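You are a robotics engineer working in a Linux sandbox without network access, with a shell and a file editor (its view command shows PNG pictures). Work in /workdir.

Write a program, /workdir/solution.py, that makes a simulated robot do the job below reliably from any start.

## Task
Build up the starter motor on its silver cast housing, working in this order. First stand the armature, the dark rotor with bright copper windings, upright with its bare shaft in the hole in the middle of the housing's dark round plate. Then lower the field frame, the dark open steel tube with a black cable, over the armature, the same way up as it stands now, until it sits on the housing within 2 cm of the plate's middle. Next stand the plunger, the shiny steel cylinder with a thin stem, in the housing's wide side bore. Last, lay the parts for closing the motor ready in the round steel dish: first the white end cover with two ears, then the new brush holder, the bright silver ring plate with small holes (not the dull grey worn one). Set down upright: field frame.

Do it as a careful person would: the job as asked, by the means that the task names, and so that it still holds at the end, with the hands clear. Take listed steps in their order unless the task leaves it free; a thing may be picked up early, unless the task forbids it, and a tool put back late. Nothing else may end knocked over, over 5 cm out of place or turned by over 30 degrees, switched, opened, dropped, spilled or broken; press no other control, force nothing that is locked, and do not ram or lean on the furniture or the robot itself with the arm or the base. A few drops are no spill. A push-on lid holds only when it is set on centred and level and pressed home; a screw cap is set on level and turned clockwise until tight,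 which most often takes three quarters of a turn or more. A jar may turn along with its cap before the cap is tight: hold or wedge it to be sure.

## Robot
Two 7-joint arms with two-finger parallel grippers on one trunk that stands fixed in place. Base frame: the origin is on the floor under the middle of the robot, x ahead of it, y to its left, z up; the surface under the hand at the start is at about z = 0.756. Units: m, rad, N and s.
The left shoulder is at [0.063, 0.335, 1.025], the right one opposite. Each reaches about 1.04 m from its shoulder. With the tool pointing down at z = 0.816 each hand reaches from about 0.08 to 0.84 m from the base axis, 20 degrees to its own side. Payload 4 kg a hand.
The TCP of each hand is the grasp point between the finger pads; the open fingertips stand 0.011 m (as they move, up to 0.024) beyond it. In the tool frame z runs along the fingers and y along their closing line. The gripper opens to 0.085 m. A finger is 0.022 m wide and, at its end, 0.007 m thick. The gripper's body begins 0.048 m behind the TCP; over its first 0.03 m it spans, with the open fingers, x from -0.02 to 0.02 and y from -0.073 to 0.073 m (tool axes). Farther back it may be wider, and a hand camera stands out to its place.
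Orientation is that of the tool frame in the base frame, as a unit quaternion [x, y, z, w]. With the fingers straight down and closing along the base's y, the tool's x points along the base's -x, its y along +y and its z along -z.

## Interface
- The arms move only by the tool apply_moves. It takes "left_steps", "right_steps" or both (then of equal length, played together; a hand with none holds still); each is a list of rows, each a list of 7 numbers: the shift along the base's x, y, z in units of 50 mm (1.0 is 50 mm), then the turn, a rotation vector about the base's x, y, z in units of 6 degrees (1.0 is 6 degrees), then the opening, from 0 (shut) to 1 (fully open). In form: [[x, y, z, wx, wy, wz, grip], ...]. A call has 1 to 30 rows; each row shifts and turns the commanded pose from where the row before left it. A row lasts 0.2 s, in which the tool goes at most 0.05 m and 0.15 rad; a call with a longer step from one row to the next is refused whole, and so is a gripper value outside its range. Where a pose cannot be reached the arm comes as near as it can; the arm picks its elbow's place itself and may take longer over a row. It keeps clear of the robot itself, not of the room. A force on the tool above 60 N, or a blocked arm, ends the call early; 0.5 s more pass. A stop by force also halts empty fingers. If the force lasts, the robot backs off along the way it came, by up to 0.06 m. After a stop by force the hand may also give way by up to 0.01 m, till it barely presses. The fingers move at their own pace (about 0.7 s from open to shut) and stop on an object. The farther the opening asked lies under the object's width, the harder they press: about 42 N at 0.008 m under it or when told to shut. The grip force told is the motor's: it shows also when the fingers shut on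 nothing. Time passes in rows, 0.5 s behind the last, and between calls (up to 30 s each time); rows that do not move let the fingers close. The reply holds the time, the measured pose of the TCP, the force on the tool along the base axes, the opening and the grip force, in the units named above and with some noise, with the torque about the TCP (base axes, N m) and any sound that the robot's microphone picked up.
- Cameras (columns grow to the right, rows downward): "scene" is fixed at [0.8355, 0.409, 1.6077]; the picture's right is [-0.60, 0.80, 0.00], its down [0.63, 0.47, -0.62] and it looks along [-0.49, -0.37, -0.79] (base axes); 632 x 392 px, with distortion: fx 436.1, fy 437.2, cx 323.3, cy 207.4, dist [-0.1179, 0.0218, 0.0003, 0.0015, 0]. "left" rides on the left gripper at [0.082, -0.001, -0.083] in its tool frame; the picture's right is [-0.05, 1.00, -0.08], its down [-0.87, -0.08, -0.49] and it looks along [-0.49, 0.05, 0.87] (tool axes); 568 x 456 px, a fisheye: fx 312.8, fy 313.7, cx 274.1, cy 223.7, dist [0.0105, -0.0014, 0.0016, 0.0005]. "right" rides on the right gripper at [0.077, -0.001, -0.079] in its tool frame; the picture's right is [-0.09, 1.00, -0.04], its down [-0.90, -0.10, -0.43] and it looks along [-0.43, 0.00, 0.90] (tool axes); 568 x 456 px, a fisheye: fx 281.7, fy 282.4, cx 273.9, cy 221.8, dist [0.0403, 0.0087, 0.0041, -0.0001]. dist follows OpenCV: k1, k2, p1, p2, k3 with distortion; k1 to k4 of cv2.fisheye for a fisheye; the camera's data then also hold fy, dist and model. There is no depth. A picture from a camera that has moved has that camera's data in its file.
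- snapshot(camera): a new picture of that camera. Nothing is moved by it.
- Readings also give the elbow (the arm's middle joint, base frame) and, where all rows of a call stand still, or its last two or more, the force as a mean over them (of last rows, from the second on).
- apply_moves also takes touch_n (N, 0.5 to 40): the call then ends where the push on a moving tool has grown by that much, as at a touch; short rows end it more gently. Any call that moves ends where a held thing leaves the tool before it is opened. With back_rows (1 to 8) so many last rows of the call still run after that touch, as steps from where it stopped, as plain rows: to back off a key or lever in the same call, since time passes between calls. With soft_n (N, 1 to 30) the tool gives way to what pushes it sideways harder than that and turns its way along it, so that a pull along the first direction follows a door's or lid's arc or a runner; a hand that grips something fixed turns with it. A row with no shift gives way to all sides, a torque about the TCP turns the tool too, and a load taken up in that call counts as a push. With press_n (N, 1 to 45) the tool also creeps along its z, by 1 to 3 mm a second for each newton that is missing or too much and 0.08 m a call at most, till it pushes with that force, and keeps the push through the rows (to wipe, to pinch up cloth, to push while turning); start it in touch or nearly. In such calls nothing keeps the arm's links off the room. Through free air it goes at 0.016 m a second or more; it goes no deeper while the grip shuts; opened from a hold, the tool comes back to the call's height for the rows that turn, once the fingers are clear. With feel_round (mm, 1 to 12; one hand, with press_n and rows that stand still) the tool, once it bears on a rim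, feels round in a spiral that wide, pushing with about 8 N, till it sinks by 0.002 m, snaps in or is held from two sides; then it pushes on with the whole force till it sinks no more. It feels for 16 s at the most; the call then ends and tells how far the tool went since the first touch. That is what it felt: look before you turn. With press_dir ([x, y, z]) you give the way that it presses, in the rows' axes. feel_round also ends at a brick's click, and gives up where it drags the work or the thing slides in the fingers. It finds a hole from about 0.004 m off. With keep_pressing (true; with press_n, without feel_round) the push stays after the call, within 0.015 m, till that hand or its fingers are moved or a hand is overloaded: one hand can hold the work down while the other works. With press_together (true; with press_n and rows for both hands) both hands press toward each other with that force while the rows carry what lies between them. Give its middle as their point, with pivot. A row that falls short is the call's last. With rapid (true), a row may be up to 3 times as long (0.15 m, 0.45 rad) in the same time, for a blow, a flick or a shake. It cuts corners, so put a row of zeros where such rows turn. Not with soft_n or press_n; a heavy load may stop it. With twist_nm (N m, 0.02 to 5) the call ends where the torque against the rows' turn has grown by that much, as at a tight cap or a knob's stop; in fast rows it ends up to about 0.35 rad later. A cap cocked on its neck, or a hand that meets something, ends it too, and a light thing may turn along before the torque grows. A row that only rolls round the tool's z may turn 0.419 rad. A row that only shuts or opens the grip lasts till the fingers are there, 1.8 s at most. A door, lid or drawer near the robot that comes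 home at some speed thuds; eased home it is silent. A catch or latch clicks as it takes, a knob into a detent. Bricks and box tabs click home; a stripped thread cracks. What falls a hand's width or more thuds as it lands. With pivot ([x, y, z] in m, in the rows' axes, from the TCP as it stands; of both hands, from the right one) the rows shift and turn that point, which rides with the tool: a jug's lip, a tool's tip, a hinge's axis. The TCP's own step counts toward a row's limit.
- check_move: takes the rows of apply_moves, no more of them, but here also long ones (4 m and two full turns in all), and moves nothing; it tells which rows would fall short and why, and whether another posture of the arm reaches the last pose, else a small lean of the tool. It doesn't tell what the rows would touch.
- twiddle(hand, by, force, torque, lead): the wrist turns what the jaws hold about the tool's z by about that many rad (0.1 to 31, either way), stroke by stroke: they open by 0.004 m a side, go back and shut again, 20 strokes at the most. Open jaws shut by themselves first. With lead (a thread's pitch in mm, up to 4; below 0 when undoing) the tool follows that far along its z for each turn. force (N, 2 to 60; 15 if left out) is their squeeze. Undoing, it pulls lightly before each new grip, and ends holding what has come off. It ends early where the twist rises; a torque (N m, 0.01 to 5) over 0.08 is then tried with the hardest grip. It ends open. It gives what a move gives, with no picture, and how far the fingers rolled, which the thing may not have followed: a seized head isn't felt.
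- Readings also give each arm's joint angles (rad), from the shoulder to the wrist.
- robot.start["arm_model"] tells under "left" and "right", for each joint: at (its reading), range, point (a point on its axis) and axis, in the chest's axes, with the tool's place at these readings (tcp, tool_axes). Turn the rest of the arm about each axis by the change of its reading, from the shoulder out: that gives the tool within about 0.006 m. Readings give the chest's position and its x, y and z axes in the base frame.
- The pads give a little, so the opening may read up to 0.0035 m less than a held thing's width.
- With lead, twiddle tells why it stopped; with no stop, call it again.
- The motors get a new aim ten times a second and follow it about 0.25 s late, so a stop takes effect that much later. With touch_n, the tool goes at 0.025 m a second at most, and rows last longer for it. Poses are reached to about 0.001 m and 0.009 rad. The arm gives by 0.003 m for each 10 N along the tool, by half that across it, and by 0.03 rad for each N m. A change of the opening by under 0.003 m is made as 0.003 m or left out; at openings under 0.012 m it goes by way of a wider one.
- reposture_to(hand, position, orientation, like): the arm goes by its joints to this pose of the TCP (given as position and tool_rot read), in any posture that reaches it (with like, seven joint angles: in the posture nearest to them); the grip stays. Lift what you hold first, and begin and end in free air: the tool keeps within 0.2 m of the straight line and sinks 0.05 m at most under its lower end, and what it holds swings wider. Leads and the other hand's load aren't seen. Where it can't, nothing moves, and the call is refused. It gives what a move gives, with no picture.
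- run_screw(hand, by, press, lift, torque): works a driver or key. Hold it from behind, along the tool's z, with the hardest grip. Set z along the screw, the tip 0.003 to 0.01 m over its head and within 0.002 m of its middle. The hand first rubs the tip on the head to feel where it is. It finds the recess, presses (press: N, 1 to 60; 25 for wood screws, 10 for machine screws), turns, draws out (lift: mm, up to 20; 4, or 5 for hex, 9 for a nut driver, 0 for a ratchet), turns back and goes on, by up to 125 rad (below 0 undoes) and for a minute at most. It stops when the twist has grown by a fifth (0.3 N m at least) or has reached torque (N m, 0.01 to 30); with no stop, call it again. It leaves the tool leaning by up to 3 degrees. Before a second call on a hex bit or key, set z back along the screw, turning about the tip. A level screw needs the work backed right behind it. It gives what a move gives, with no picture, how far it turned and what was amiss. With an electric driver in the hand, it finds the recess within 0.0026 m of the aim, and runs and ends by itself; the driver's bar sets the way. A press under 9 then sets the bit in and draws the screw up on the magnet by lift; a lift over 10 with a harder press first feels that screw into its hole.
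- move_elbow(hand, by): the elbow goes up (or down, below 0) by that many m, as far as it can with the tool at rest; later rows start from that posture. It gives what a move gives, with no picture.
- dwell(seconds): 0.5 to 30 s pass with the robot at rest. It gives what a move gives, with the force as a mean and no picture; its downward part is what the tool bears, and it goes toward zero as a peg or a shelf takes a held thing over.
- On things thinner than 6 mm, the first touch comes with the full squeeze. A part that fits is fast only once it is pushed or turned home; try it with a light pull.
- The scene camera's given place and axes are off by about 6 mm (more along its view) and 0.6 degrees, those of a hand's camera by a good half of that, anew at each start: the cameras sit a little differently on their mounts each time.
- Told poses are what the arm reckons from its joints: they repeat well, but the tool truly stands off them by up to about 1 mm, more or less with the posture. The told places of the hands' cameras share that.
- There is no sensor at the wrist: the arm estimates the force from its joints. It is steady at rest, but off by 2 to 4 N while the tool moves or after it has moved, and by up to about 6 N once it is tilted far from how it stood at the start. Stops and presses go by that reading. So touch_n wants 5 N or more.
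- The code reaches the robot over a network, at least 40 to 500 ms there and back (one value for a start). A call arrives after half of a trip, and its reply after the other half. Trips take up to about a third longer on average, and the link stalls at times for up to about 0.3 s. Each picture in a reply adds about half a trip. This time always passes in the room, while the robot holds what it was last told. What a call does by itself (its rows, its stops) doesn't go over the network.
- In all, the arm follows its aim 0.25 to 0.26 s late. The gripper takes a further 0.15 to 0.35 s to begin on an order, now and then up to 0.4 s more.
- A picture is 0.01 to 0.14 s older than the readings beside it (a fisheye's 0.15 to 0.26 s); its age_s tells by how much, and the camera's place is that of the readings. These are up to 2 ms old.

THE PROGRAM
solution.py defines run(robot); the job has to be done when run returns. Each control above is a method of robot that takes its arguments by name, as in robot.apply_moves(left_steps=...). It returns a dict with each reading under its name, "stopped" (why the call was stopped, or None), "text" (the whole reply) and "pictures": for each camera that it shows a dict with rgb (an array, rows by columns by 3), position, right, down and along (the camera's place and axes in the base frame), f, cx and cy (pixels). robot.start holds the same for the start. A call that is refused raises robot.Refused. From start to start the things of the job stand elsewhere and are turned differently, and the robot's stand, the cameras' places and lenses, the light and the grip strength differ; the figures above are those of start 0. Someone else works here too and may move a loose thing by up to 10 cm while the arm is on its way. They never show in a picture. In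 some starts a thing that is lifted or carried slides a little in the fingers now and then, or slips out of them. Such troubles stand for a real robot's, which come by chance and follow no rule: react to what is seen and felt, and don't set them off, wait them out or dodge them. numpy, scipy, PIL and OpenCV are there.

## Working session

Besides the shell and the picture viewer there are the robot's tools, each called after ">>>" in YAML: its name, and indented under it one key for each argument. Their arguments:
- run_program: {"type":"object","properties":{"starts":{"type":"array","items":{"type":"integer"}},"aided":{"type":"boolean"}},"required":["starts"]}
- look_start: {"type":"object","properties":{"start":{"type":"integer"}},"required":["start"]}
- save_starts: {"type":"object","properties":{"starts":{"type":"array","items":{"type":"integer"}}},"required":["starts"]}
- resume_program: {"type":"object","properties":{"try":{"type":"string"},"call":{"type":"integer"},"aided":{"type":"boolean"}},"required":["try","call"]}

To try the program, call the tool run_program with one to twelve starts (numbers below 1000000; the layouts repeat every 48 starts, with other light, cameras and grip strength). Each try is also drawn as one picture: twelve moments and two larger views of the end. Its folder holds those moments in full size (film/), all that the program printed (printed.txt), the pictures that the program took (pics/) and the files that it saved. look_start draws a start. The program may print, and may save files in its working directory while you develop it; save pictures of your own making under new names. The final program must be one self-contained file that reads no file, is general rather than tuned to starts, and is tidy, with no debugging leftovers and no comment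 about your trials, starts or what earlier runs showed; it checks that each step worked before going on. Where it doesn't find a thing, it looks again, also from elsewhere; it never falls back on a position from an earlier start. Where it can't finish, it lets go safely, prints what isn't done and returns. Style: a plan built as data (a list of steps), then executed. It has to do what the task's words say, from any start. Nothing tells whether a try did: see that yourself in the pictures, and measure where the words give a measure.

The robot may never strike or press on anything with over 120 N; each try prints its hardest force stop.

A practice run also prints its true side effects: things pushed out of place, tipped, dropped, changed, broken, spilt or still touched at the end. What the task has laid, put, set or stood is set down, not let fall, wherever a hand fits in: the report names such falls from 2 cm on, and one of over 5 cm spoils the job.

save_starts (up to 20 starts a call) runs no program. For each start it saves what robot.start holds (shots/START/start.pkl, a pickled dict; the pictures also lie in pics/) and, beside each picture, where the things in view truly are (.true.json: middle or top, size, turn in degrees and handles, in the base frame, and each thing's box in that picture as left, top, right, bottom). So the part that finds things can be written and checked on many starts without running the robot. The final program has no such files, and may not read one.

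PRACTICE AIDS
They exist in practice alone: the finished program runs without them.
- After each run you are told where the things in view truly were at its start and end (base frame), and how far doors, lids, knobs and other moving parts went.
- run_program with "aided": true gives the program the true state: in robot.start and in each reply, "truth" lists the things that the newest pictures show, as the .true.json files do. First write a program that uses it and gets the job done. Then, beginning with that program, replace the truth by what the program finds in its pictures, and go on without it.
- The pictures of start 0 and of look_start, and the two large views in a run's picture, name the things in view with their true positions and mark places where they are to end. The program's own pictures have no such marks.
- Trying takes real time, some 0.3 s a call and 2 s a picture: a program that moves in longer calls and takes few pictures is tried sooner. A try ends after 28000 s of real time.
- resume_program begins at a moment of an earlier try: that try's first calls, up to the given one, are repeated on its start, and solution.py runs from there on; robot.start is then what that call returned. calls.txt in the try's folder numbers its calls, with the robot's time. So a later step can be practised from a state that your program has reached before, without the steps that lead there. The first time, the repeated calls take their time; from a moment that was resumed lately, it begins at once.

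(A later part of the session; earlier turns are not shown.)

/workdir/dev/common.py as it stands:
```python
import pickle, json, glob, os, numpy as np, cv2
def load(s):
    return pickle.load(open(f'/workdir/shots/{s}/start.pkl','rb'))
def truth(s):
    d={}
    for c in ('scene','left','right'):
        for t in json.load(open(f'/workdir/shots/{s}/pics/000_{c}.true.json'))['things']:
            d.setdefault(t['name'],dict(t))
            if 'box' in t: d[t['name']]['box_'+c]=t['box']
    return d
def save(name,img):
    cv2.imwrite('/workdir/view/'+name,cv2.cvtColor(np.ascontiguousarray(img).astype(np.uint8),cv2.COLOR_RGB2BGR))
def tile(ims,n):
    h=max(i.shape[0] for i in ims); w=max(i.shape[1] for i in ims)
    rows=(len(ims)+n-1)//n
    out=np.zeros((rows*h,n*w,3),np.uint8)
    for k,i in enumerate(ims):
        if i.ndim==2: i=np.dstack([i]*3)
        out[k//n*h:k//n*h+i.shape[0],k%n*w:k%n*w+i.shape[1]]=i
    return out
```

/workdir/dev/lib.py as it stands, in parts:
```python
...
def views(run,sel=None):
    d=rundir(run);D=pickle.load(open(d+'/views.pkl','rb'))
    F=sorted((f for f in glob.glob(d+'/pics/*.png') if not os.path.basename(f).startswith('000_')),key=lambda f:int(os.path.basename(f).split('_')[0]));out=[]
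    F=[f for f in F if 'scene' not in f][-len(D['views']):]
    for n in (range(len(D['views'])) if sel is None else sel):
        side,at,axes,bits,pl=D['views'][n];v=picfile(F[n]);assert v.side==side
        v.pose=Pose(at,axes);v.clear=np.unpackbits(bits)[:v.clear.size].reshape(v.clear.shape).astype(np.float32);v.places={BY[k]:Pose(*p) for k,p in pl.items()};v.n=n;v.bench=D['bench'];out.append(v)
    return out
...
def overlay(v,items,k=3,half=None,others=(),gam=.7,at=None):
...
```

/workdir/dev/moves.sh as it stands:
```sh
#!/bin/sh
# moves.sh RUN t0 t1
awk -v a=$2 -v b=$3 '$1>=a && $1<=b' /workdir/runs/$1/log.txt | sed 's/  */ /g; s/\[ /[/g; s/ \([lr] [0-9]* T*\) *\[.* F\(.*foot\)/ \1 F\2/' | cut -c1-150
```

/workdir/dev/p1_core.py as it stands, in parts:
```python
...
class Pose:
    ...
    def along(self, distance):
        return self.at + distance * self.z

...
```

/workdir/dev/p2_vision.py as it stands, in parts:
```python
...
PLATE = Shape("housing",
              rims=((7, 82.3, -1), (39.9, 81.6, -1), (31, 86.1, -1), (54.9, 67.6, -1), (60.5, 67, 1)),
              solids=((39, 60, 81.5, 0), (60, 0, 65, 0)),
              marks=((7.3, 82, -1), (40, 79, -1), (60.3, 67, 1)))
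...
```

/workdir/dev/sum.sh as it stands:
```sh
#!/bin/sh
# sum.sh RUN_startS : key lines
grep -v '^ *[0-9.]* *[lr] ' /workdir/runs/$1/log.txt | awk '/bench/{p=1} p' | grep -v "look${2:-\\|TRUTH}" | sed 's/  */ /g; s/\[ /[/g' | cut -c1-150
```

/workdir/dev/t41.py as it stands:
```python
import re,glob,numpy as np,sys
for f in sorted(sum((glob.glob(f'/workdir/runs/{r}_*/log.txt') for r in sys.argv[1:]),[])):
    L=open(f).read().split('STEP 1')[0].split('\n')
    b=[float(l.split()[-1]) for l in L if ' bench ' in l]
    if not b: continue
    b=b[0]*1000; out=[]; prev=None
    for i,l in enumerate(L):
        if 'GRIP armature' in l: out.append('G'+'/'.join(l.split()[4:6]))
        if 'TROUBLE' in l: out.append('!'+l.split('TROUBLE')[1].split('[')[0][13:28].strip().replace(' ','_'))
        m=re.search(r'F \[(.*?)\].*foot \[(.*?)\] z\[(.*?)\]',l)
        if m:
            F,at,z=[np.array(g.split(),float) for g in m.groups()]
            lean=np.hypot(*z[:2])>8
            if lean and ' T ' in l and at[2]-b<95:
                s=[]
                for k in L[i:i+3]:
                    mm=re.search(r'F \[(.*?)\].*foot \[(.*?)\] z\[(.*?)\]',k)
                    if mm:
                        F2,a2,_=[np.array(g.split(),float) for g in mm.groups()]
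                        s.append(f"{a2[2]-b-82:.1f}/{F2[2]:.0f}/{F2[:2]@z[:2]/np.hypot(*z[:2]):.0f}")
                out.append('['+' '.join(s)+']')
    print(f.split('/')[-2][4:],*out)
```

>>> resume_program:
  try: "055_start301"
  call: 79
  aided: true

```text
start 301: the program ran to its end; ended at 306 s after 64 calls; force stops 0; side effects: none; picture: runs/058_start301/film.png
truly, at the start (base frame, m): armature middle [0.5, -0.322, 0.858], turned 13.0 degrees; housing bearing bore top [0.564, -0.147, 0.792], turned -92.0 degrees; field frame middle [0.606, 0.127, 0.82], turned 88.0 degrees; field frame seat top [0.564, -0.147, 0.834], turned -92.0 degrees; solenoid plunger middle [0.429, -0.238, 0.763], turned -91.0 degrees; end cover middle [0.649, 0.245, 0.771], turned 25.0 degrees; screw dish top [0.434, 0.195, 0.766], turned 79.0 degrees; brush holder middle [0.412, 0.051, 0.762], turned -168.0 degrees; steel parts dish middle [0.434, 0.195, 0.773], turned 79.0 degrees; number four carbon brush middle [0.408, 0.072, 0.761], slid to -0.0 (shut 0.0, open 0.007); number three carbon brush middle [0.433, 0.056, 0.761], slid to -0.0 (shut 0.0, open 0.007); number two carbon brush middle [0.416, 0.031, 0.761], slid to -0.0 (shut 0.0, open 0.007); drive housing middle [0.548, -0.1, 0.795], turned -92.0 degrees; field lead middle [0.649, 0.176, 0.793]
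truly, at the end (base frame, m): armature middle [0.564, -0.147, 0.898], turned 24.0 degrees; housing bearing bore top [0.564, -0.147, 0.792], turned -92.0 degrees; field frame middle [0.606, 0.127, 0.82], turned 88.0 degrees; field frame seat top [0.564, -0.147, 0.834], turned -92.0 degrees; solenoid plunger middle [0.429, -0.238, 0.763], turned -91.0 degrees; plunger bore top [0.525, -0.039, 0.77], turned -92.0 degrees; end cover middle [0.649, 0.245, 0.771], turned 25.0 degrees; screw dish top [0.434, 0.195, 0.766], turned 79.0 degrees; brush holder middle [0.412, 0.051, 0.762], turned -168.0 degrees; empty pail middle [0.539, 0.633, 0.869], turned 143.0 degrees
truly, parts that move: number four carbon brush slides from 0 (shut) to 7 (open) mm: -0 at the start, -0 to -0 on the way, -0 at the end; number three carbon brush slides from 0 (shut) to 7 (open) mm: -0 at the start, -0 to -0 on the way, -0 at the end; number two carbon brush slides from 0 (shut) to 7 (open) mm: -0 at the start, -0 to -0 on the way, -0 at the end; empty pail handle turns from 0 (shut) to 236 (open) degrees: -0 at the start, -0 to -0 on the way, -0 at the end; number one carbon brush slides from 0 (shut) to 7 (open) mm: -0 at the start, -0 to -0 on the way, -0 at the end; shift lever turns from 0 (shut) to 25 (open) degrees: -0 at the start, -0 to -0 on the way, -0 at the end
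done: stand the armature in the hole of the housing's plate
```

>>> resume_program:
  try: "055_start301"
  call: 204
  aided: true

```text
start 301: the program ran to its end; ended at 522 s after 55 calls; force stops 0; side effects: none; picture: runs/059_start301/film.png
truly, at the start (base frame, m): armature middle [0.5, -0.322, 0.858], turned 13.0 degrees; housing bearing bore top [0.564, -0.147, 0.792], turned -92.0 degrees; field frame middle [0.606, 0.127, 0.82], turned 88.0 degrees; field frame seat top [0.564, -0.147, 0.834], turned -92.0 degrees; solenoid plunger middle [0.429, -0.238, 0.763], turned -91.0 degrees; end cover middle [0.649, 0.245, 0.771], turned 25.0 degrees; screw dish top [0.434, 0.195, 0.766], turned 79.0 degrees; brush holder middle [0.412, 0.051, 0.762], turned -168.0 degrees; steel parts dish middle [0.434, 0.195, 0.773], turned 79.0 degrees; number four carbon brush middle [0.408, 0.072, 0.761], slid to -0.0 (shut 0.0, open 0.007); number three carbon brush middle [0.433, 0.056, 0.761], slid to -0.0 (shut 0.0, open 0.007); number two carbon brush middle [0.416, 0.031, 0.761], slid to -0.0 (shut 0.0, open 0.007); drive housing middle [0.548, -0.1, 0.795], turned -92.0 degrees; field lead middle [0.649, 0.176, 0.793]
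truly, at the end (base frame, m): armature middle [0.566, -0.15, 0.898], turned 24.0 degrees; housing bearing bore top [0.566, -0.149, 0.792], turned -95.0 degrees; field frame middle [0.606, 0.127, 0.82], turned 88.0 degrees; field frame seat top [0.566, -0.149, 0.834], turned -95.0 degrees; solenoid plunger middle [0.429, -0.238, 0.763], turned -91.0 degrees; plunger bore top [0.532, -0.039, 0.77], turned -95.0 degrees; end cover middle [0.649, 0.245, 0.771], turned 25.0 degrees; screw dish top [0.434, 0.195, 0.766], turned 79.0 degrees; brush holder middle [0.412, 0.051, 0.762], turned -168.0 degrees; empty pail middle [0.539, 0.633, 0.869], turned 143.0 degrees
truly, parts that move: number four carbon brush slides from 0 (shut) to 7 (open) mm: -0 at the start, -0 to -0 on the way, -0 at the end; number three carbon brush slides from 0 (shut) to 7 (open) mm: -0 at the start, -0 to -0 on the way, -0 at the end; number two carbon brush slides from 0 (shut) to 7 (open) mm: -0 at the start, -0 to -0 on the way, -0 at the end; empty pail handle turns from 0 (shut) to 236 (open) degrees: -0 at the start, -0 to -0 on the way, -0 at the end; number one carbon brush slides from 0 (shut) to 7 (open) mm: -0 at the start, -0 to -0 on the way, -0 at the end; shift lever turns from 0 (shut) to 25 (open) degrees: -0 at the start, -0 to -0 on the way, -0 at the end
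done: stand the armature in the hole of the housing's plate
```

```bash
cd /workdir/dev; for r in 058 059; do ./sum.sh ${r}_start301 | grep -v "tin\|ERROR\|confirm housing" | cut -c1-125; done; python3 t41.py 058 059; echo; ./sum.sh 055_start305 | awk '/STEP 1/{p=1} /STEP 2/{exit} p' | grep -v tin | cut -c1-125; awk '/STEP 1/{p=1} /STEP 2/{exit} p' ../runs/055_start305/log.txt | tail -19 | head -13 | sed 's/  */ /g; s/\[ /[/g; s/ \([lr] [0-9]* T*\) *\[.* F\(.*foot\)/ \1 F\2/' | cut -c1-130
```

```text
 184.2 bench 0.7519764937167045
 184.2 STEP 0 armature call 2
 184.2 SEARCH armature
 197.3 settle armature [549. -292.4 780.5] z[49.4 29. 0. ] x31 [0.66, 0.62, 0.62, 0.51, 0.48, 0.46] 3.2s
 212.4 GRIP armature right 184 -88 -30 [705.3 -194.5 789.9] z[12.8 -25.7 -49.6] x29 0.6s
 212.4 confirm armature [0.67] [-1.8 -4.8 -0. ]
 244.5 hold [-92.1 -2.3 172. ] z[28.5 0.6 -49.7] x-34 -> [-98.5 -3.8 176.9] z[25.9 0.8 -51.1] x-33 [0.78, 0.77, 0.74, 0.5, 0.
 244.5 pilot [0.3 0. 0. ] [0.82] seat [563.4 -146.8 752. ]
 260.8 hold [-98.3 -3.7 177.1] z[25.9 0.8 -51.1] x-33 -> [-100.4 -1.5 178.1] z[26. 0.2 -51.1] x-33 [0.72, 0.7, 0.61, 0.52, 0.
 260.8 pilot [-0.2 -0. 0. ] [0.76] seat [563.4 -146.8 752. ]
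 294.5 settle armature [563.1 -149.4 791.1] z[0. 0.6 57.3] x45 [0.59, 0.42, 0.38, 0.37, 0.36, 0.35] 0.6s
 294.5 fall 2
 306.1 END
 417.8 bench 0.7519764937167045
 417.8 STEP 0 armature call 2
 417.8 SEARCH armature
 438.3 settle armature [567.3 -149.7 792.2] z[-0.4 0. 57.3] x0 [0.67, 0.45, 0.41, 0.39, 0.39, 0.38] 3.3s
 438.3 fall 33
 455.0 GRIP armature right 184 0 15 [565.9 -149.5 989.1] z[0.4 -0. -57.3] x15 1.9s
 455.0 confirm armature [0.49] [0.2 0. -0. ]
 474.9 hold [0.4 0.1 197.4] z[-0.1 0. -57.3] x15 -> [-0.8 -1.6 197.6] z[-0. 0.5 -57.3] x15 [0.75, 0.74, 0.6, 0.57, 0.54, 0.54
 474.9 pilot [0.5 0. 0. ] [0.67] seat [565.2 -148.8 752. ]
 511.6 settle armature [564.5 -150.1 791.3] z[0.2 0. 57.3] x-0 [0.62, 0.39, 0.33, 0.33, 0.33, 0.32] 0.6s
 511.6 fall 1
 521.8 END
start301 G184/-88 [0.0/-10/-1 -1.2/-11/-3 -2.7/-12/0]
start301 G184/0 [-0.1/-10/-0 -1.0/-11/-3 -2.7/-12/-0]

 179.2 STEP 1 field frame call 69
 197.9 GRIP field frame left 105 -48 50 [585.9 89.3 861.5] z[12.4 -40.7 -38.3] x-73 1.0s
 197.9 confirm field frame [0.64] [-0.4 1.3 -0. ]
 227.6 confirm housing [0.77] [-0.6 -1.5 -0. ]
 227.6 hold [-78.6 1.3 74.3] z[42.7 -0.2 -38.2] x61 -> [-78.5 1.4 76.6] z[42.3 -0.2 -38.6] x61 [0.63, 0.61, 0.56, 0.55, 0.5, 
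 248.7 hold [-78.5 1.4 76.6] z[42.3 -0.2 -38.6] x61 -> [-75.1 0.4 83. ] z[39.3 -0.1 -41.7] x59 [0.78, 0.77, 0.68, 0.66, 0.59,
 263.8 hold [-75.1 0.4 83. ] z[39.3 -0.1 -41.7] x59 -> [-74.7 0.5 83.8] z[39. -0.1 -41.9] x58 [0.74, 0.7, 0.7, 0.69, 0.66, 0.
 278.5 hold [-74.7 0.5 83.8] z[39. -0.1 -41.9] x58 -> [-73.6 0.4 85.4] z[38.4 -0.1 -42.5] x58 [0.66, 0.62, 0.62, 0.62, 0.61, 
 301.1 settle field frame [543.9 -203. 834.6] z[9.1 10.5 55.6] x-89 [0.52, 0.5, 0.49, 0.48, 0.47, 0.4] 0.6s
 301.1 ERROR field frame 1.76
 301.1 ERROR field frame 1.76
 301.1 fall 6
 320.6 GRIP field frame right 116 -33 140 [561.6 -182.7 950.8] z[11.9 14.3 -54.2] x50 1.1s
 320.6 TROUBLE the field frame is not where it was [0.37]
 320.6 SEARCH field frame
 338.2 settle field frame [550. -197.1 838.2] z[1. 2.1 57.3] x-87 [0.7, 0.56, 0.53, 0.52, 0.49, 0.47] 3.3s
 338.2 ERROR field frame 0.3
 338.2 ERROR field frame 0.3
 338.2 fall 0
 309.0 look unwind right [-21 10 13 78 -2 91 34] [-21 10 13 78 -2 91 34]
 315.2 l 24 [391.1 535.2 1134.5] z[0.2 0.1 -57.3] x-0 F [-0.4 1.1 1. ] w85.3 e2/68 
 315.2 look unwind left [-12 10 24 79 -4 90 37] [-12 10 24 79 -4 90 37]
 320.6 r 15 [561.6 -182.2 1015.9] z[12. 14.1 -54.2] x50 F [-1.1 -1.4 -0.3] w85.3 e2/66 
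 320.6 GRIP field frame right 116 -33 140 [561.6 -182.7 950.8] z[11.9 14.3 -54.2] x50 1.1s
 320.6 look 30 right
 320.6 TROUBLE the field frame is not where it was [0.37]
 320.6 SEARCH field frame
 325.2 r 11 [511.7 -287.7 1071.7] z[18.5 31.9 -43.9] x60 F [-2.2 -2.1 -1. ] w85.3 e5/68 
 325.2 look 31 right
 331.2 r 18 [627.7 -246.5 1076.8] z[0.1 -0. -57.3] x-30 F [0.7 -1.7 -0.4] w85.3 e1/60 
 331.2 look 32 right
 338.2 r 24 [519.1 -106.1 1077. ] z[-0.2 0.1 -57.3] x120 F [1.1 -0.8 -0.1] w85.3 e6/63 
```

```bash
cd /workdir/dev; ./moves.sh 055_start305 228 301 | grep -v "look\|hold" | cut -c1-115; cat > t50.py <<'EOF'
from lib import *
U=views('055_start305',[23,28,29,31,32,33]);P=U[0].places[PLATE]
save('a.png',tile([overlay(v,[],k=2,half=120,at=P.along(.12),gam=.6) for v in U],3))
EOF
python3 t50.py
```

```text
 233.1 l 7 T F [1.7 0.8 -14. ] w77.5 e1/65 foot [548.6 -195.7 1016.3] z[-0.2 0.1 57.3] x-90 
 235.3 l 3  F [2.1 1.6 -12.9] w77.5 e1/65 foot [548.1 -196.9 1015.4] z[-0.1 -0.2 57.3] x-90 
 236.9 l 3  F [1.9 1.3 -12.8] w77.5 e1/65 foot [547. -196.5 1015.4] z[-0.1 -0.2 57.3] x-90 
 238.4 l 3  F [1.9 1.1 -13.1] w77.5 e1/65 foot [548.3 -196.5 1015.4] z[-0.1 -0.2 57.3] x-90 
 244.6 l 44 T F [2.6 0.2 -7.9] w77.2 e2/63 foot [548.3 -198. 926.5] z[0.1 0.8 57.3] x-90 touch
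 246.8 l 6  F [1. 1. -14.3] w77.2 e2/63 foot [546.1 -196. 928.7] z[0.4 0.2 57.3] x-90 
 248.7 l 5  F [0.6 1.6 -13.3] w77.2 e2/64 foot [549. -197.2 935. ] z[-0. 0.3 57.3] x-90 
 254.5 l 5  F [1.7 1.2 -13.8] w77.2 e2/64 foot [547.8 -197.5 932.8] z[-3.6 3.4 57.1] x-90 
 256.2 l 4  F [1.6 1. -14.1] w77.2 e2/64 foot [547.2 -195.6 933.3] z[-3.6 3.4 57.1] x-90 
 261.7 l 23 T F [5.8 -4. -17. ] w76.7 e4/61 foot [550.1 -197.4 847.9] z[-3.8 3.4 57.1] x-90 touch
 263.8 l 6  F [6.3 -4.8 -17.3] w76.7 e4/62 foot [549.7 -196.4 854.5] z[-3.8 3.2 57.1] x-90 
 268.3 l 3  F [7.3 -4.1 -17.1] w76.7 e4/62 foot [549.2 -196.2 855.1] z[-4.2 3.4 57. ] x-90 
 270.0 l 4  F [7.4 -3.2 -16.7] w76.7 e4/62 foot [547.9 -198. 855.2] z[-4.2 3.5 57. ] x-90 
 271.6 l 3  F [7.3 -3.5 -16.4] w76.7 e4/62 foot [547.5 -198.1 855.2] z[-4.2 3.6 57. ] x-90 
 273.1 l 3  F [7. -4.2 -16.2] w76.7 e4/62 foot [546.7 -197.5 855.9] z[-4.1 3.7 57. ] x-90 
 274.6 l 3  F [6.6 -4.4 -16.3] w76.7 e4/62 foot [548.3 -197.5 855.6] z[-4.1 3.6 57. ] x-90 
 276.3 l 4 T F [6. -4. -16.1] w76.7 e4/61 foot [549.3 -198.6 850.5] z[-4.2 3.8 57. ] x-90 touch
 278.5 l 6  F [4.8 -4.9 -15.8] w76.7 e4/62 foot [547.7 -197.3 856.8] z[-4.1 3.7 57. ] x-90 
 284.2 l 5  F [-0.4 -1.8 -15.5] w76.7 e1/61 foot [546.2 -194.5 857.4] z[0.3 0. 57.3] x-90 
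 286.0 l 4  F [-0.9 -1.9 -15.3] w76.7 e1/61 foot [547.9 -195.3 857.6] z[0.4 0.2 57.3] x-90 
 287.6 l 3  F [-1.1 -2.1 -15.6] w76.7 e1/61 foot [547.9 -195.4 857.6] z[0.5 0.2 57.3] x-90 
 289.3 l 4 T F [-1.2 -2.2 -15. ] w76.7 e1/61 foot [549.1 -195.7 842.6] z[0.2 0.1 57.3] x-90 
 292.4 l 18 T F [0. -1.2 -10.4] w76.7 e1/60 foot [549.2 -196.2 838.1] z[0.4 0.2 57.3] x-90 touch
 294.7 l 4 [549.1 -193.1 952.2] z[29.4 -24.6 -42.6] x-40 F [3.1 2.6 2.2] w81.3 e1/60 
 297.6 l 4 [546.7 -193.5 945.9] z[29.3 -24.6 -42.6] x-40 F [1.4 1.4 2.1] w85.3 e1/60 
```

```bash
cd /workdir/dev; ls; wc -l p[1-4]*.py; cat build.sh
```

```text
build.sh
c6.pkl
clean_v1.py
common.py
d6.pkl
d7.pkl
e.py
e1.py
ed.py
ends.py
explore1.py
explore2.py
explore3.py
lib.py
lost.sh
lugs.pkl
lying.pkl
mock.py
moves.sh
old
p1_core.py
p2_vision.py
p3_arms.py
p4_job.py
p9_debug.py
pecks.sh
resume.sh
sheet.py
show.py
smoke.py
sum.sh
surveys.pkl
t1.py
t10.py
t11.py
t12.py
t13.py
t14.py
t15.py
t15a.py
t16.py
t17.py
t18.py
t19.py
t2.py
t20.py
t21.py
t22.py
t23.py
t24.py
t25.py
t26.py
t27.py
t28.py
t29.py
t3.py
t30.py
t31.py
t32.py
t33.py
t34.py
t35.py
t36.py
t37.py
t38.py
t39.py
t4.py
t40.py
t41.py
t42.py
t43.py
t44.py
t45.py
t46.py
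t47.py
t48.py
t49.py
t5.py
t50.py
t6.py
t7.py
t8.py
t9.py
x_block.py
x_feel.py
x_ins.py
x_piv.py
x_pl.py
x_pl2.py
x_q.py
x_resume.py
x_weak.py
  261 p1_core.py
  361 p2_vision.py
  340 p3_arms.py
  578 p4_job.py
 1540 total
#!/bin/sh
cd /workdir/dev
cat p1_core.py p2_vision.py p3_arms.py p4_job.py $1 $2 > /workdir/solution.py
python3 -c "exec(open('/workdir/solution.py').read().split('# ---- development')[0])" && wc -l /workdir/solution.py
```

View /workdir/view/a.png

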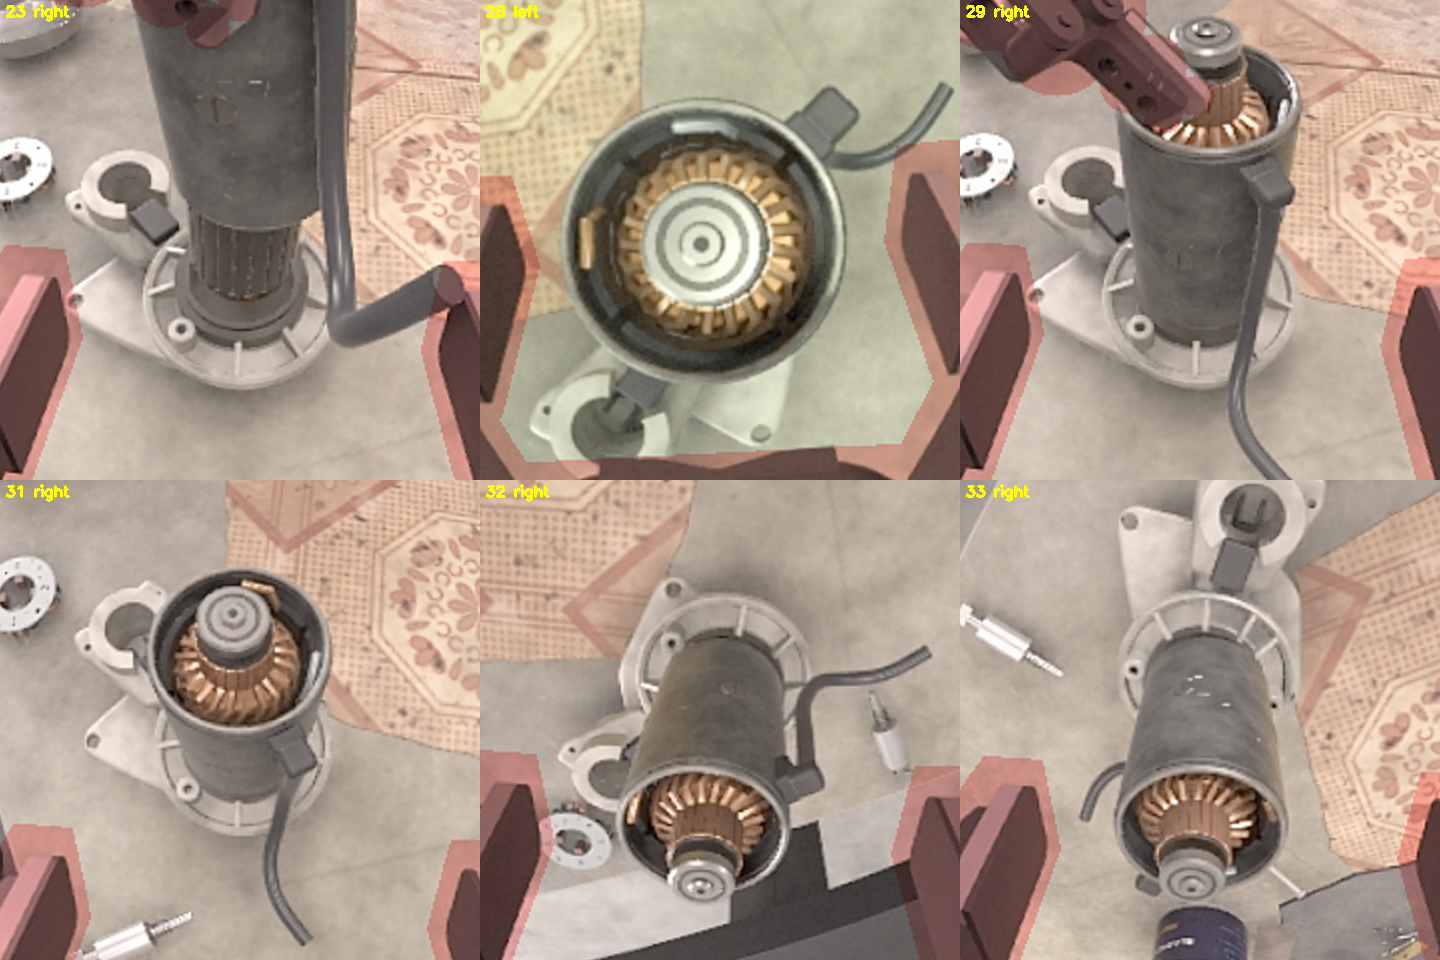

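```bash
cd /workdir/dev; cat p1_core.py
```

```text
"""Builds up the starter motor on its housing and lays the closing parts in the dish."""
from contextlib import suppress
from dataclasses import dataclass, field
from itertools import combinations, product

import cv2
import numpy as np
from scipy import ndimage
from scipy.linalg import block_diag
from scipy.optimize import brute
from scipy.signal import correlate
from scipy.sparse import coo_matrix
from scipy.sparse.csgraph import connected_components
from scipy.spatial.distance import cdist
from scipy.spatial.transform import Rotation

MM = 0.001
UP = np.array([0.0, 0.0, 1.0])


class Trouble(Exception):
    """A step did not go as it should."""


class Impasse(Exception):
    """The job cannot go on."""


# ---------------------------------------------------------------- geometry

def unit(v):
    v = np.asarray(v, float)
    return v / np.maximum(np.linalg.norm(v, axis=-1, keepdims=True), 1e-12)


def length(v):
    return float(np.linalg.norm(v))


def wrap(degrees):
    return (degrees + 180.0) % 360.0 - 180.0


def bearing(v):
    return float(np.degrees(np.arctan2(v[1], v[0])))


def heading(degrees):
    angle = np.radians(degrees)
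    return np.stack([np.cos(angle), np.sin(angle), np.zeros_like(angle)], -1)


def angle_between(a, b):
    return float(np.degrees(np.arctan2(length(np.cross(a, b)), np.dot(a, b))))


def turn(axis, degrees):
    return Rotation.from_rotvec(unit(axis) * degrees, degrees=True).as_matrix()


def swing(a, b):
    """The smallest rotation that takes direction a to direction b."""
    axis = np.cross(a, b)
    if length(axis) < 1e-9:
        axis = np.cross(a, [0.6, 0.8, 0.0])
    return turn(axis, angle_between(a, b))


def attitude(yaw, pitch=0.0):
    """Tool axes: fingers down, camera side towards yaw; a pitch above 0 lowers the camera."""
    return turn(UP, yaw) @ turn([0, 1, 0], pitch) @ np.diag([1.0, -1.0, -1.0])


@dataclass
class Pose:
    at: np.ndarray
    axes: np.ndarray = field(default_factory=lambda: np.eye(3))

    def __matmul__(self, other):
        return Pose(self.at + self.axes @ other.at, self.axes @ other.axes)

    def __call__(self, points):
        return np.asarray(points) @ self.axes.T + self.at

    @property
    def z(self):
        return self.axes[:, 2]

    def inverse(self):
        return Pose(-self.axes.T @ self.at, self.axes.T)

    def shifted(self, by):
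        return Pose(self.at + by, self.axes)

    def at_height(self, z):
        return Pose(np.array([self.at[0], self.at[1], z]), self.axes)

    def along(self, distance):
        return self.at + distance * self.z

    def turned(self, rotation, pivot):
        return Pose(pivot + rotation @ (self.at - pivot), rotation @ self.axes)

    def near(self, other, distance, degrees):
        twist = Rotation.from_matrix(self.axes.T @ other.axes).magnitude()
        return length(self.at - other.at) < distance and np.degrees(twist) < degrees

    def balls(self, balls):
        """Balls (x, y, z, radius), given in mm in this frame, in m in the outer one."""
        balls = np.reshape(balls, (-1, 4)) * MM
        return np.column_stack([self(balls[:, :3]), balls[:, 3]])


def small_motion(six):
    return Pose(np.array(six[:3], float), Rotation.from_rotvec(six[3:6]).as_matrix())


# ---------------------------------------------------------------- cameras

def sample(image, pixels):
    """An image's values at a grid of pixel positions."""
    return cv2.remap(image, pixels.astype(np.float32), None, cv2.INTER_LINEAR)


class View:
    """One picture, with the pose and the lens of its camera."""

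    def __init__(self, picture, side, correction=None):
        self.side = side
        self.rgb = np.ascontiguousarray(picture["rgb"], np.uint8)
        self.tone = np.log(cv2.GaussianBlur(self.rgb.astype(np.float32), (0, 0), 0.7) + 30)
        self.clear = np.zeros(self.rgb.shape[:2], np.float32)
        self.clear[4:-4, 4:-4] = 1
        axes = np.column_stack([picture["right"], picture["down"], picture["along"]])
        self.told = Pose(np.array(picture["position"], float), Rotation.from_matrix(axes).as_matrix())
        self.pose = self.told @ correction if correction else self.told
        self.focal = np.array([picture["f"], picture.get("fy", picture["f"])])
        self.middle = np.array([picture["cx"], picture["cy"]])
        self.dist = np.array(picture.get("dist", np.zeros(5)), float)
        self.fisheye = picture.get("model") == "fisheye"
        row, column = np.indices(self.clear.shape)
        self.clear[np.hypot(column - self.middle[0], row - self.middle[1]) > self.focal[0]] = 0

    def blank(self, corners):
        """Leave out what a convex body with these corners hides."""
        edges = np.linspace(corners[:, None], corners[None], 6).reshape(-1, 3)
        cv2.fillConvexPoly(self.clear, cv2.convexHull(self.project(edges).round().astype(np.int32)), 0)

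    def blank_balls(self, balls):
        """Leave out what these balls (x, y, z, radius) hide."""
        sizes = 1.2 * self.focal[0] * balls[:, 3] / np.linalg.norm(balls[:, :3] - self.pose.at, axis=1)
        for pixel, size in zip(self.project(balls[:, :3]), sizes):
            cv2.circle(self.clear, pixel.round().astype(int).tolist(), int(size) + 3, 0, -1)

    def project(self, points):
        x, y, z = np.moveaxis((points - self.pose.at) @ self.pose.axes, -1, 0)
        k = self.dist
        if self.fisheye:
            r = np.maximum(np.hypot(x, y), 1e-9)
            t = np.minimum(np.arctan2(r, z), 1.6)
            s = t * t
            gain = t * (1 + s * (k[0] + s * (k[1] + s * (k[2] + s * k[3])))) / r
            u, v = x * gain, y * gain
        else:
            z = np.maximum(z, 0.7 * np.hypot(x, y) + 1e-9)
            x, y = x / z, y / z
            s = x * x + y * y
            gain = 1 + s * (k[0] + s * (k[1] + s * k[4]))
            u = x * gain + 2 * k[2] * x * y + k[3] * (s + 2 * x * x)
            v = y * gain + 2 * k[3] * x * y + k[2] * (s + 2 * y * y)
        return np.stack([u, v], -1) * self.focal + self.middle

    def drift(self, later, point, radius):
        """How far what lies round point has moved across the picture in a later view from the same place."""
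        pixel, scale = self.project(point).tolist(), length(point - self.pose.at) / self.focal[0]
        half = int(radius / scale)
        patch = cv2.getRectSubPix(self.rgb, (2 * half, 2 * half), pixel)
        area = cv2.getRectSubPix(later.rgb, (4 * half, 4 * half), pixel)
        corner = cv2.minMaxLoc(cv2.matchTemplate(area, patch, cv2.TM_CCOEFF_NORMED))[3]
        return self.pose.axes[:, :2] @ np.subtract(corner, half) * scale

    def rays(self, pixels):
        """Directions through pixels of a hand's fisheye, in the camera's own axes."""
        uv = (pixels - self.middle) / self.focal
        bent = np.linalg.norm(uv, axis=-1, keepdims=True)
        k, t = self.dist, bent
        for _ in range(12):
            s = t * t
            t = bent / (1 + s * (k[0] + s * (k[1] + s * (k[2] + s * k[3]))))
        return np.concatenate([unit(uv) * np.sin(t), np.cos(t)], -1)


def feature_tracks(views):
    """Spots seen in three views or more: for each sighting its view, its spot and its ray."""
    sift = cv2.SIFT_create(1500, contrastThreshold=0.012, enable_precise_upscale=True)
    found = [sift.detectAndCompute(cv2.cvtColor(v.rgb, cv2.COLOR_RGB2GRAY), None) for v in views]
    rays = [v.rays(np.array([k.pt for k in keys])) for v, (keys, _) in zip(views, found)]
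    first = np.cumsum([0] + [len(r) for r in rays])
    links = []
    for a, b in combinations(range(len(views)), 2):
        matches = cv2.BFMatcher().knnMatch(found[a][1], found[b][1], k=2)
        pairs = [(m.queryIdx, m.trainIdx) for m, n in matches if m.distance < 0.75 * n.distance]
        i, j = np.array(pairs, int).reshape(-1, 2).T
        ray_a, ray_b = rays[a][i] @ views[a].told.axes.T, rays[b][j] @ views[b].told.axes.T
        base = views[b].told.at - views[a].told.at
        meet = np.abs(np.sum(unit(np.cross(base, ray_a)) * ray_b, 1)) < 0.06
        meet &= (ray_a - ray_b) @ base > 0
        links.append(np.column_stack([first[a] + i[meet], first[b] + j[meet]]))
    links = np.vstack(links)
    graph = coo_matrix((np.ones(len(links)), tuple(links.T)), shape=(first[-1], first[-1]))
    spot = connected_components(graph, directed=False)[1]
    view = np.repeat(np.arange(len(views)), np.diff(first))
    once = np.unique(spot * len(views) + view, return_index=True)[1]
    once = once[np.bincount(spot[once])[spot[once]] >= 3]
    return view[once], np.unique(spot[once], return_inverse=True)[1], np.vstack(rays)[once]


def sums(index, values, count):
    total = np.zeros((count, *values.shape[1:]))
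    np.add.at(total, index, values)
    return total


def adjust_bundle(views):
    """How far each camera truly stood off its told pose (six numbers a view), and the spots seen."""
    view, spot, ray = feature_tracks(views)
    if len(spot) < 200:
        raise Trouble("the hands' cameras show too little to be calibrated")
    count, spots, pixel = len(views), spot.max() + 1, 1 / views[0].focal[0]
    same_camera = np.array([[a.side == b.side for a in views] for b in views])
    mount_error = np.diag(np.square([0.003, 0.003, 0.008, 0.006, 0.006, 0.006]))
    arm_error = np.diag(np.square([0.0004] * 3 + [0.001] * 3))
    prior = np.linalg.inv(np.kron(same_camera, mount_error) + np.kron(np.eye(count), arm_error))
    offsets, weight = np.zeros((count, 6)), np.ones(len(spot))
    for limit in np.array([10, 6, 3, 2, 1, 1, 0.6, 0.6, 0.6, 0.6]) * pixel:
        poses = [v.told @ small_motion(six) for v, six in zip(views, offsets)]
        eye, axes = np.array([p.at for p in poses])[view], np.array([p.axes for p in poses])[view]
        sight = np.einsum("nij,nj->ni", axes, ray)
        across = (np.eye(3) - sight[:, :, None] * sight[:, None, :]) * weight[:, None, None]
        points = np.linalg.solve(sums(spot, across, spots) + 1e-12 * np.eye(3),
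                                 sums(spot, across @ eye[:, :, None], spots))[:, :, 0]
        local = np.einsum("nji,nj->ni", axes, points[spot] - eye)
        depth, seen = np.linalg.norm(local, axis=1), unit(local)
        miss = np.linalg.norm(seen - ray, axis=1)
        trust = 1 / (1 + (miss / limit) ** 2)
        weight = (trust / depth) ** 2
        gain = (trust / (0.4 * pixel))[:, None, None]
        by_shift = (np.eye(3) - seen[:, :, None] * seen[:, None, :]) / depth[:, None, None]
        by_spot = gain * (axes @ by_shift)
        by_view = -gain * np.concatenate([by_shift, np.cross(np.eye(3), seen[:, None, :])], 1)
        residue = gain * (seen - ray)[:, :, None]
        coupling = np.zeros((spots, count, 6, 3))
        coupling[spot, view] = by_view @ by_spot.mT
        coupling = coupling.reshape(spots, -1, 3)
        reduced = coupling @ np.linalg.inv(sums(spot, by_spot @ by_spot.mT, spots) + 1e-3 * np.eye(3))
        stiffness = (block_diag(*sums(view, by_view @ by_view.mT, count)) + prior
                     - np.tensordot(reduced, coupling, ([0, 2], [0, 2])))
        pull = (sums(view, by_view @ residue, count).ravel() + prior @ offsets.ravel()
                - (reduced @ sums(spot, by_spot @ residue, spots)).sum(0).ravel())
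        offsets -= np.linalg.solve(stiffness, pull).reshape(count, 6)
    return offsets, points[sums(spot, miss > pixel, spots) == 0]
```

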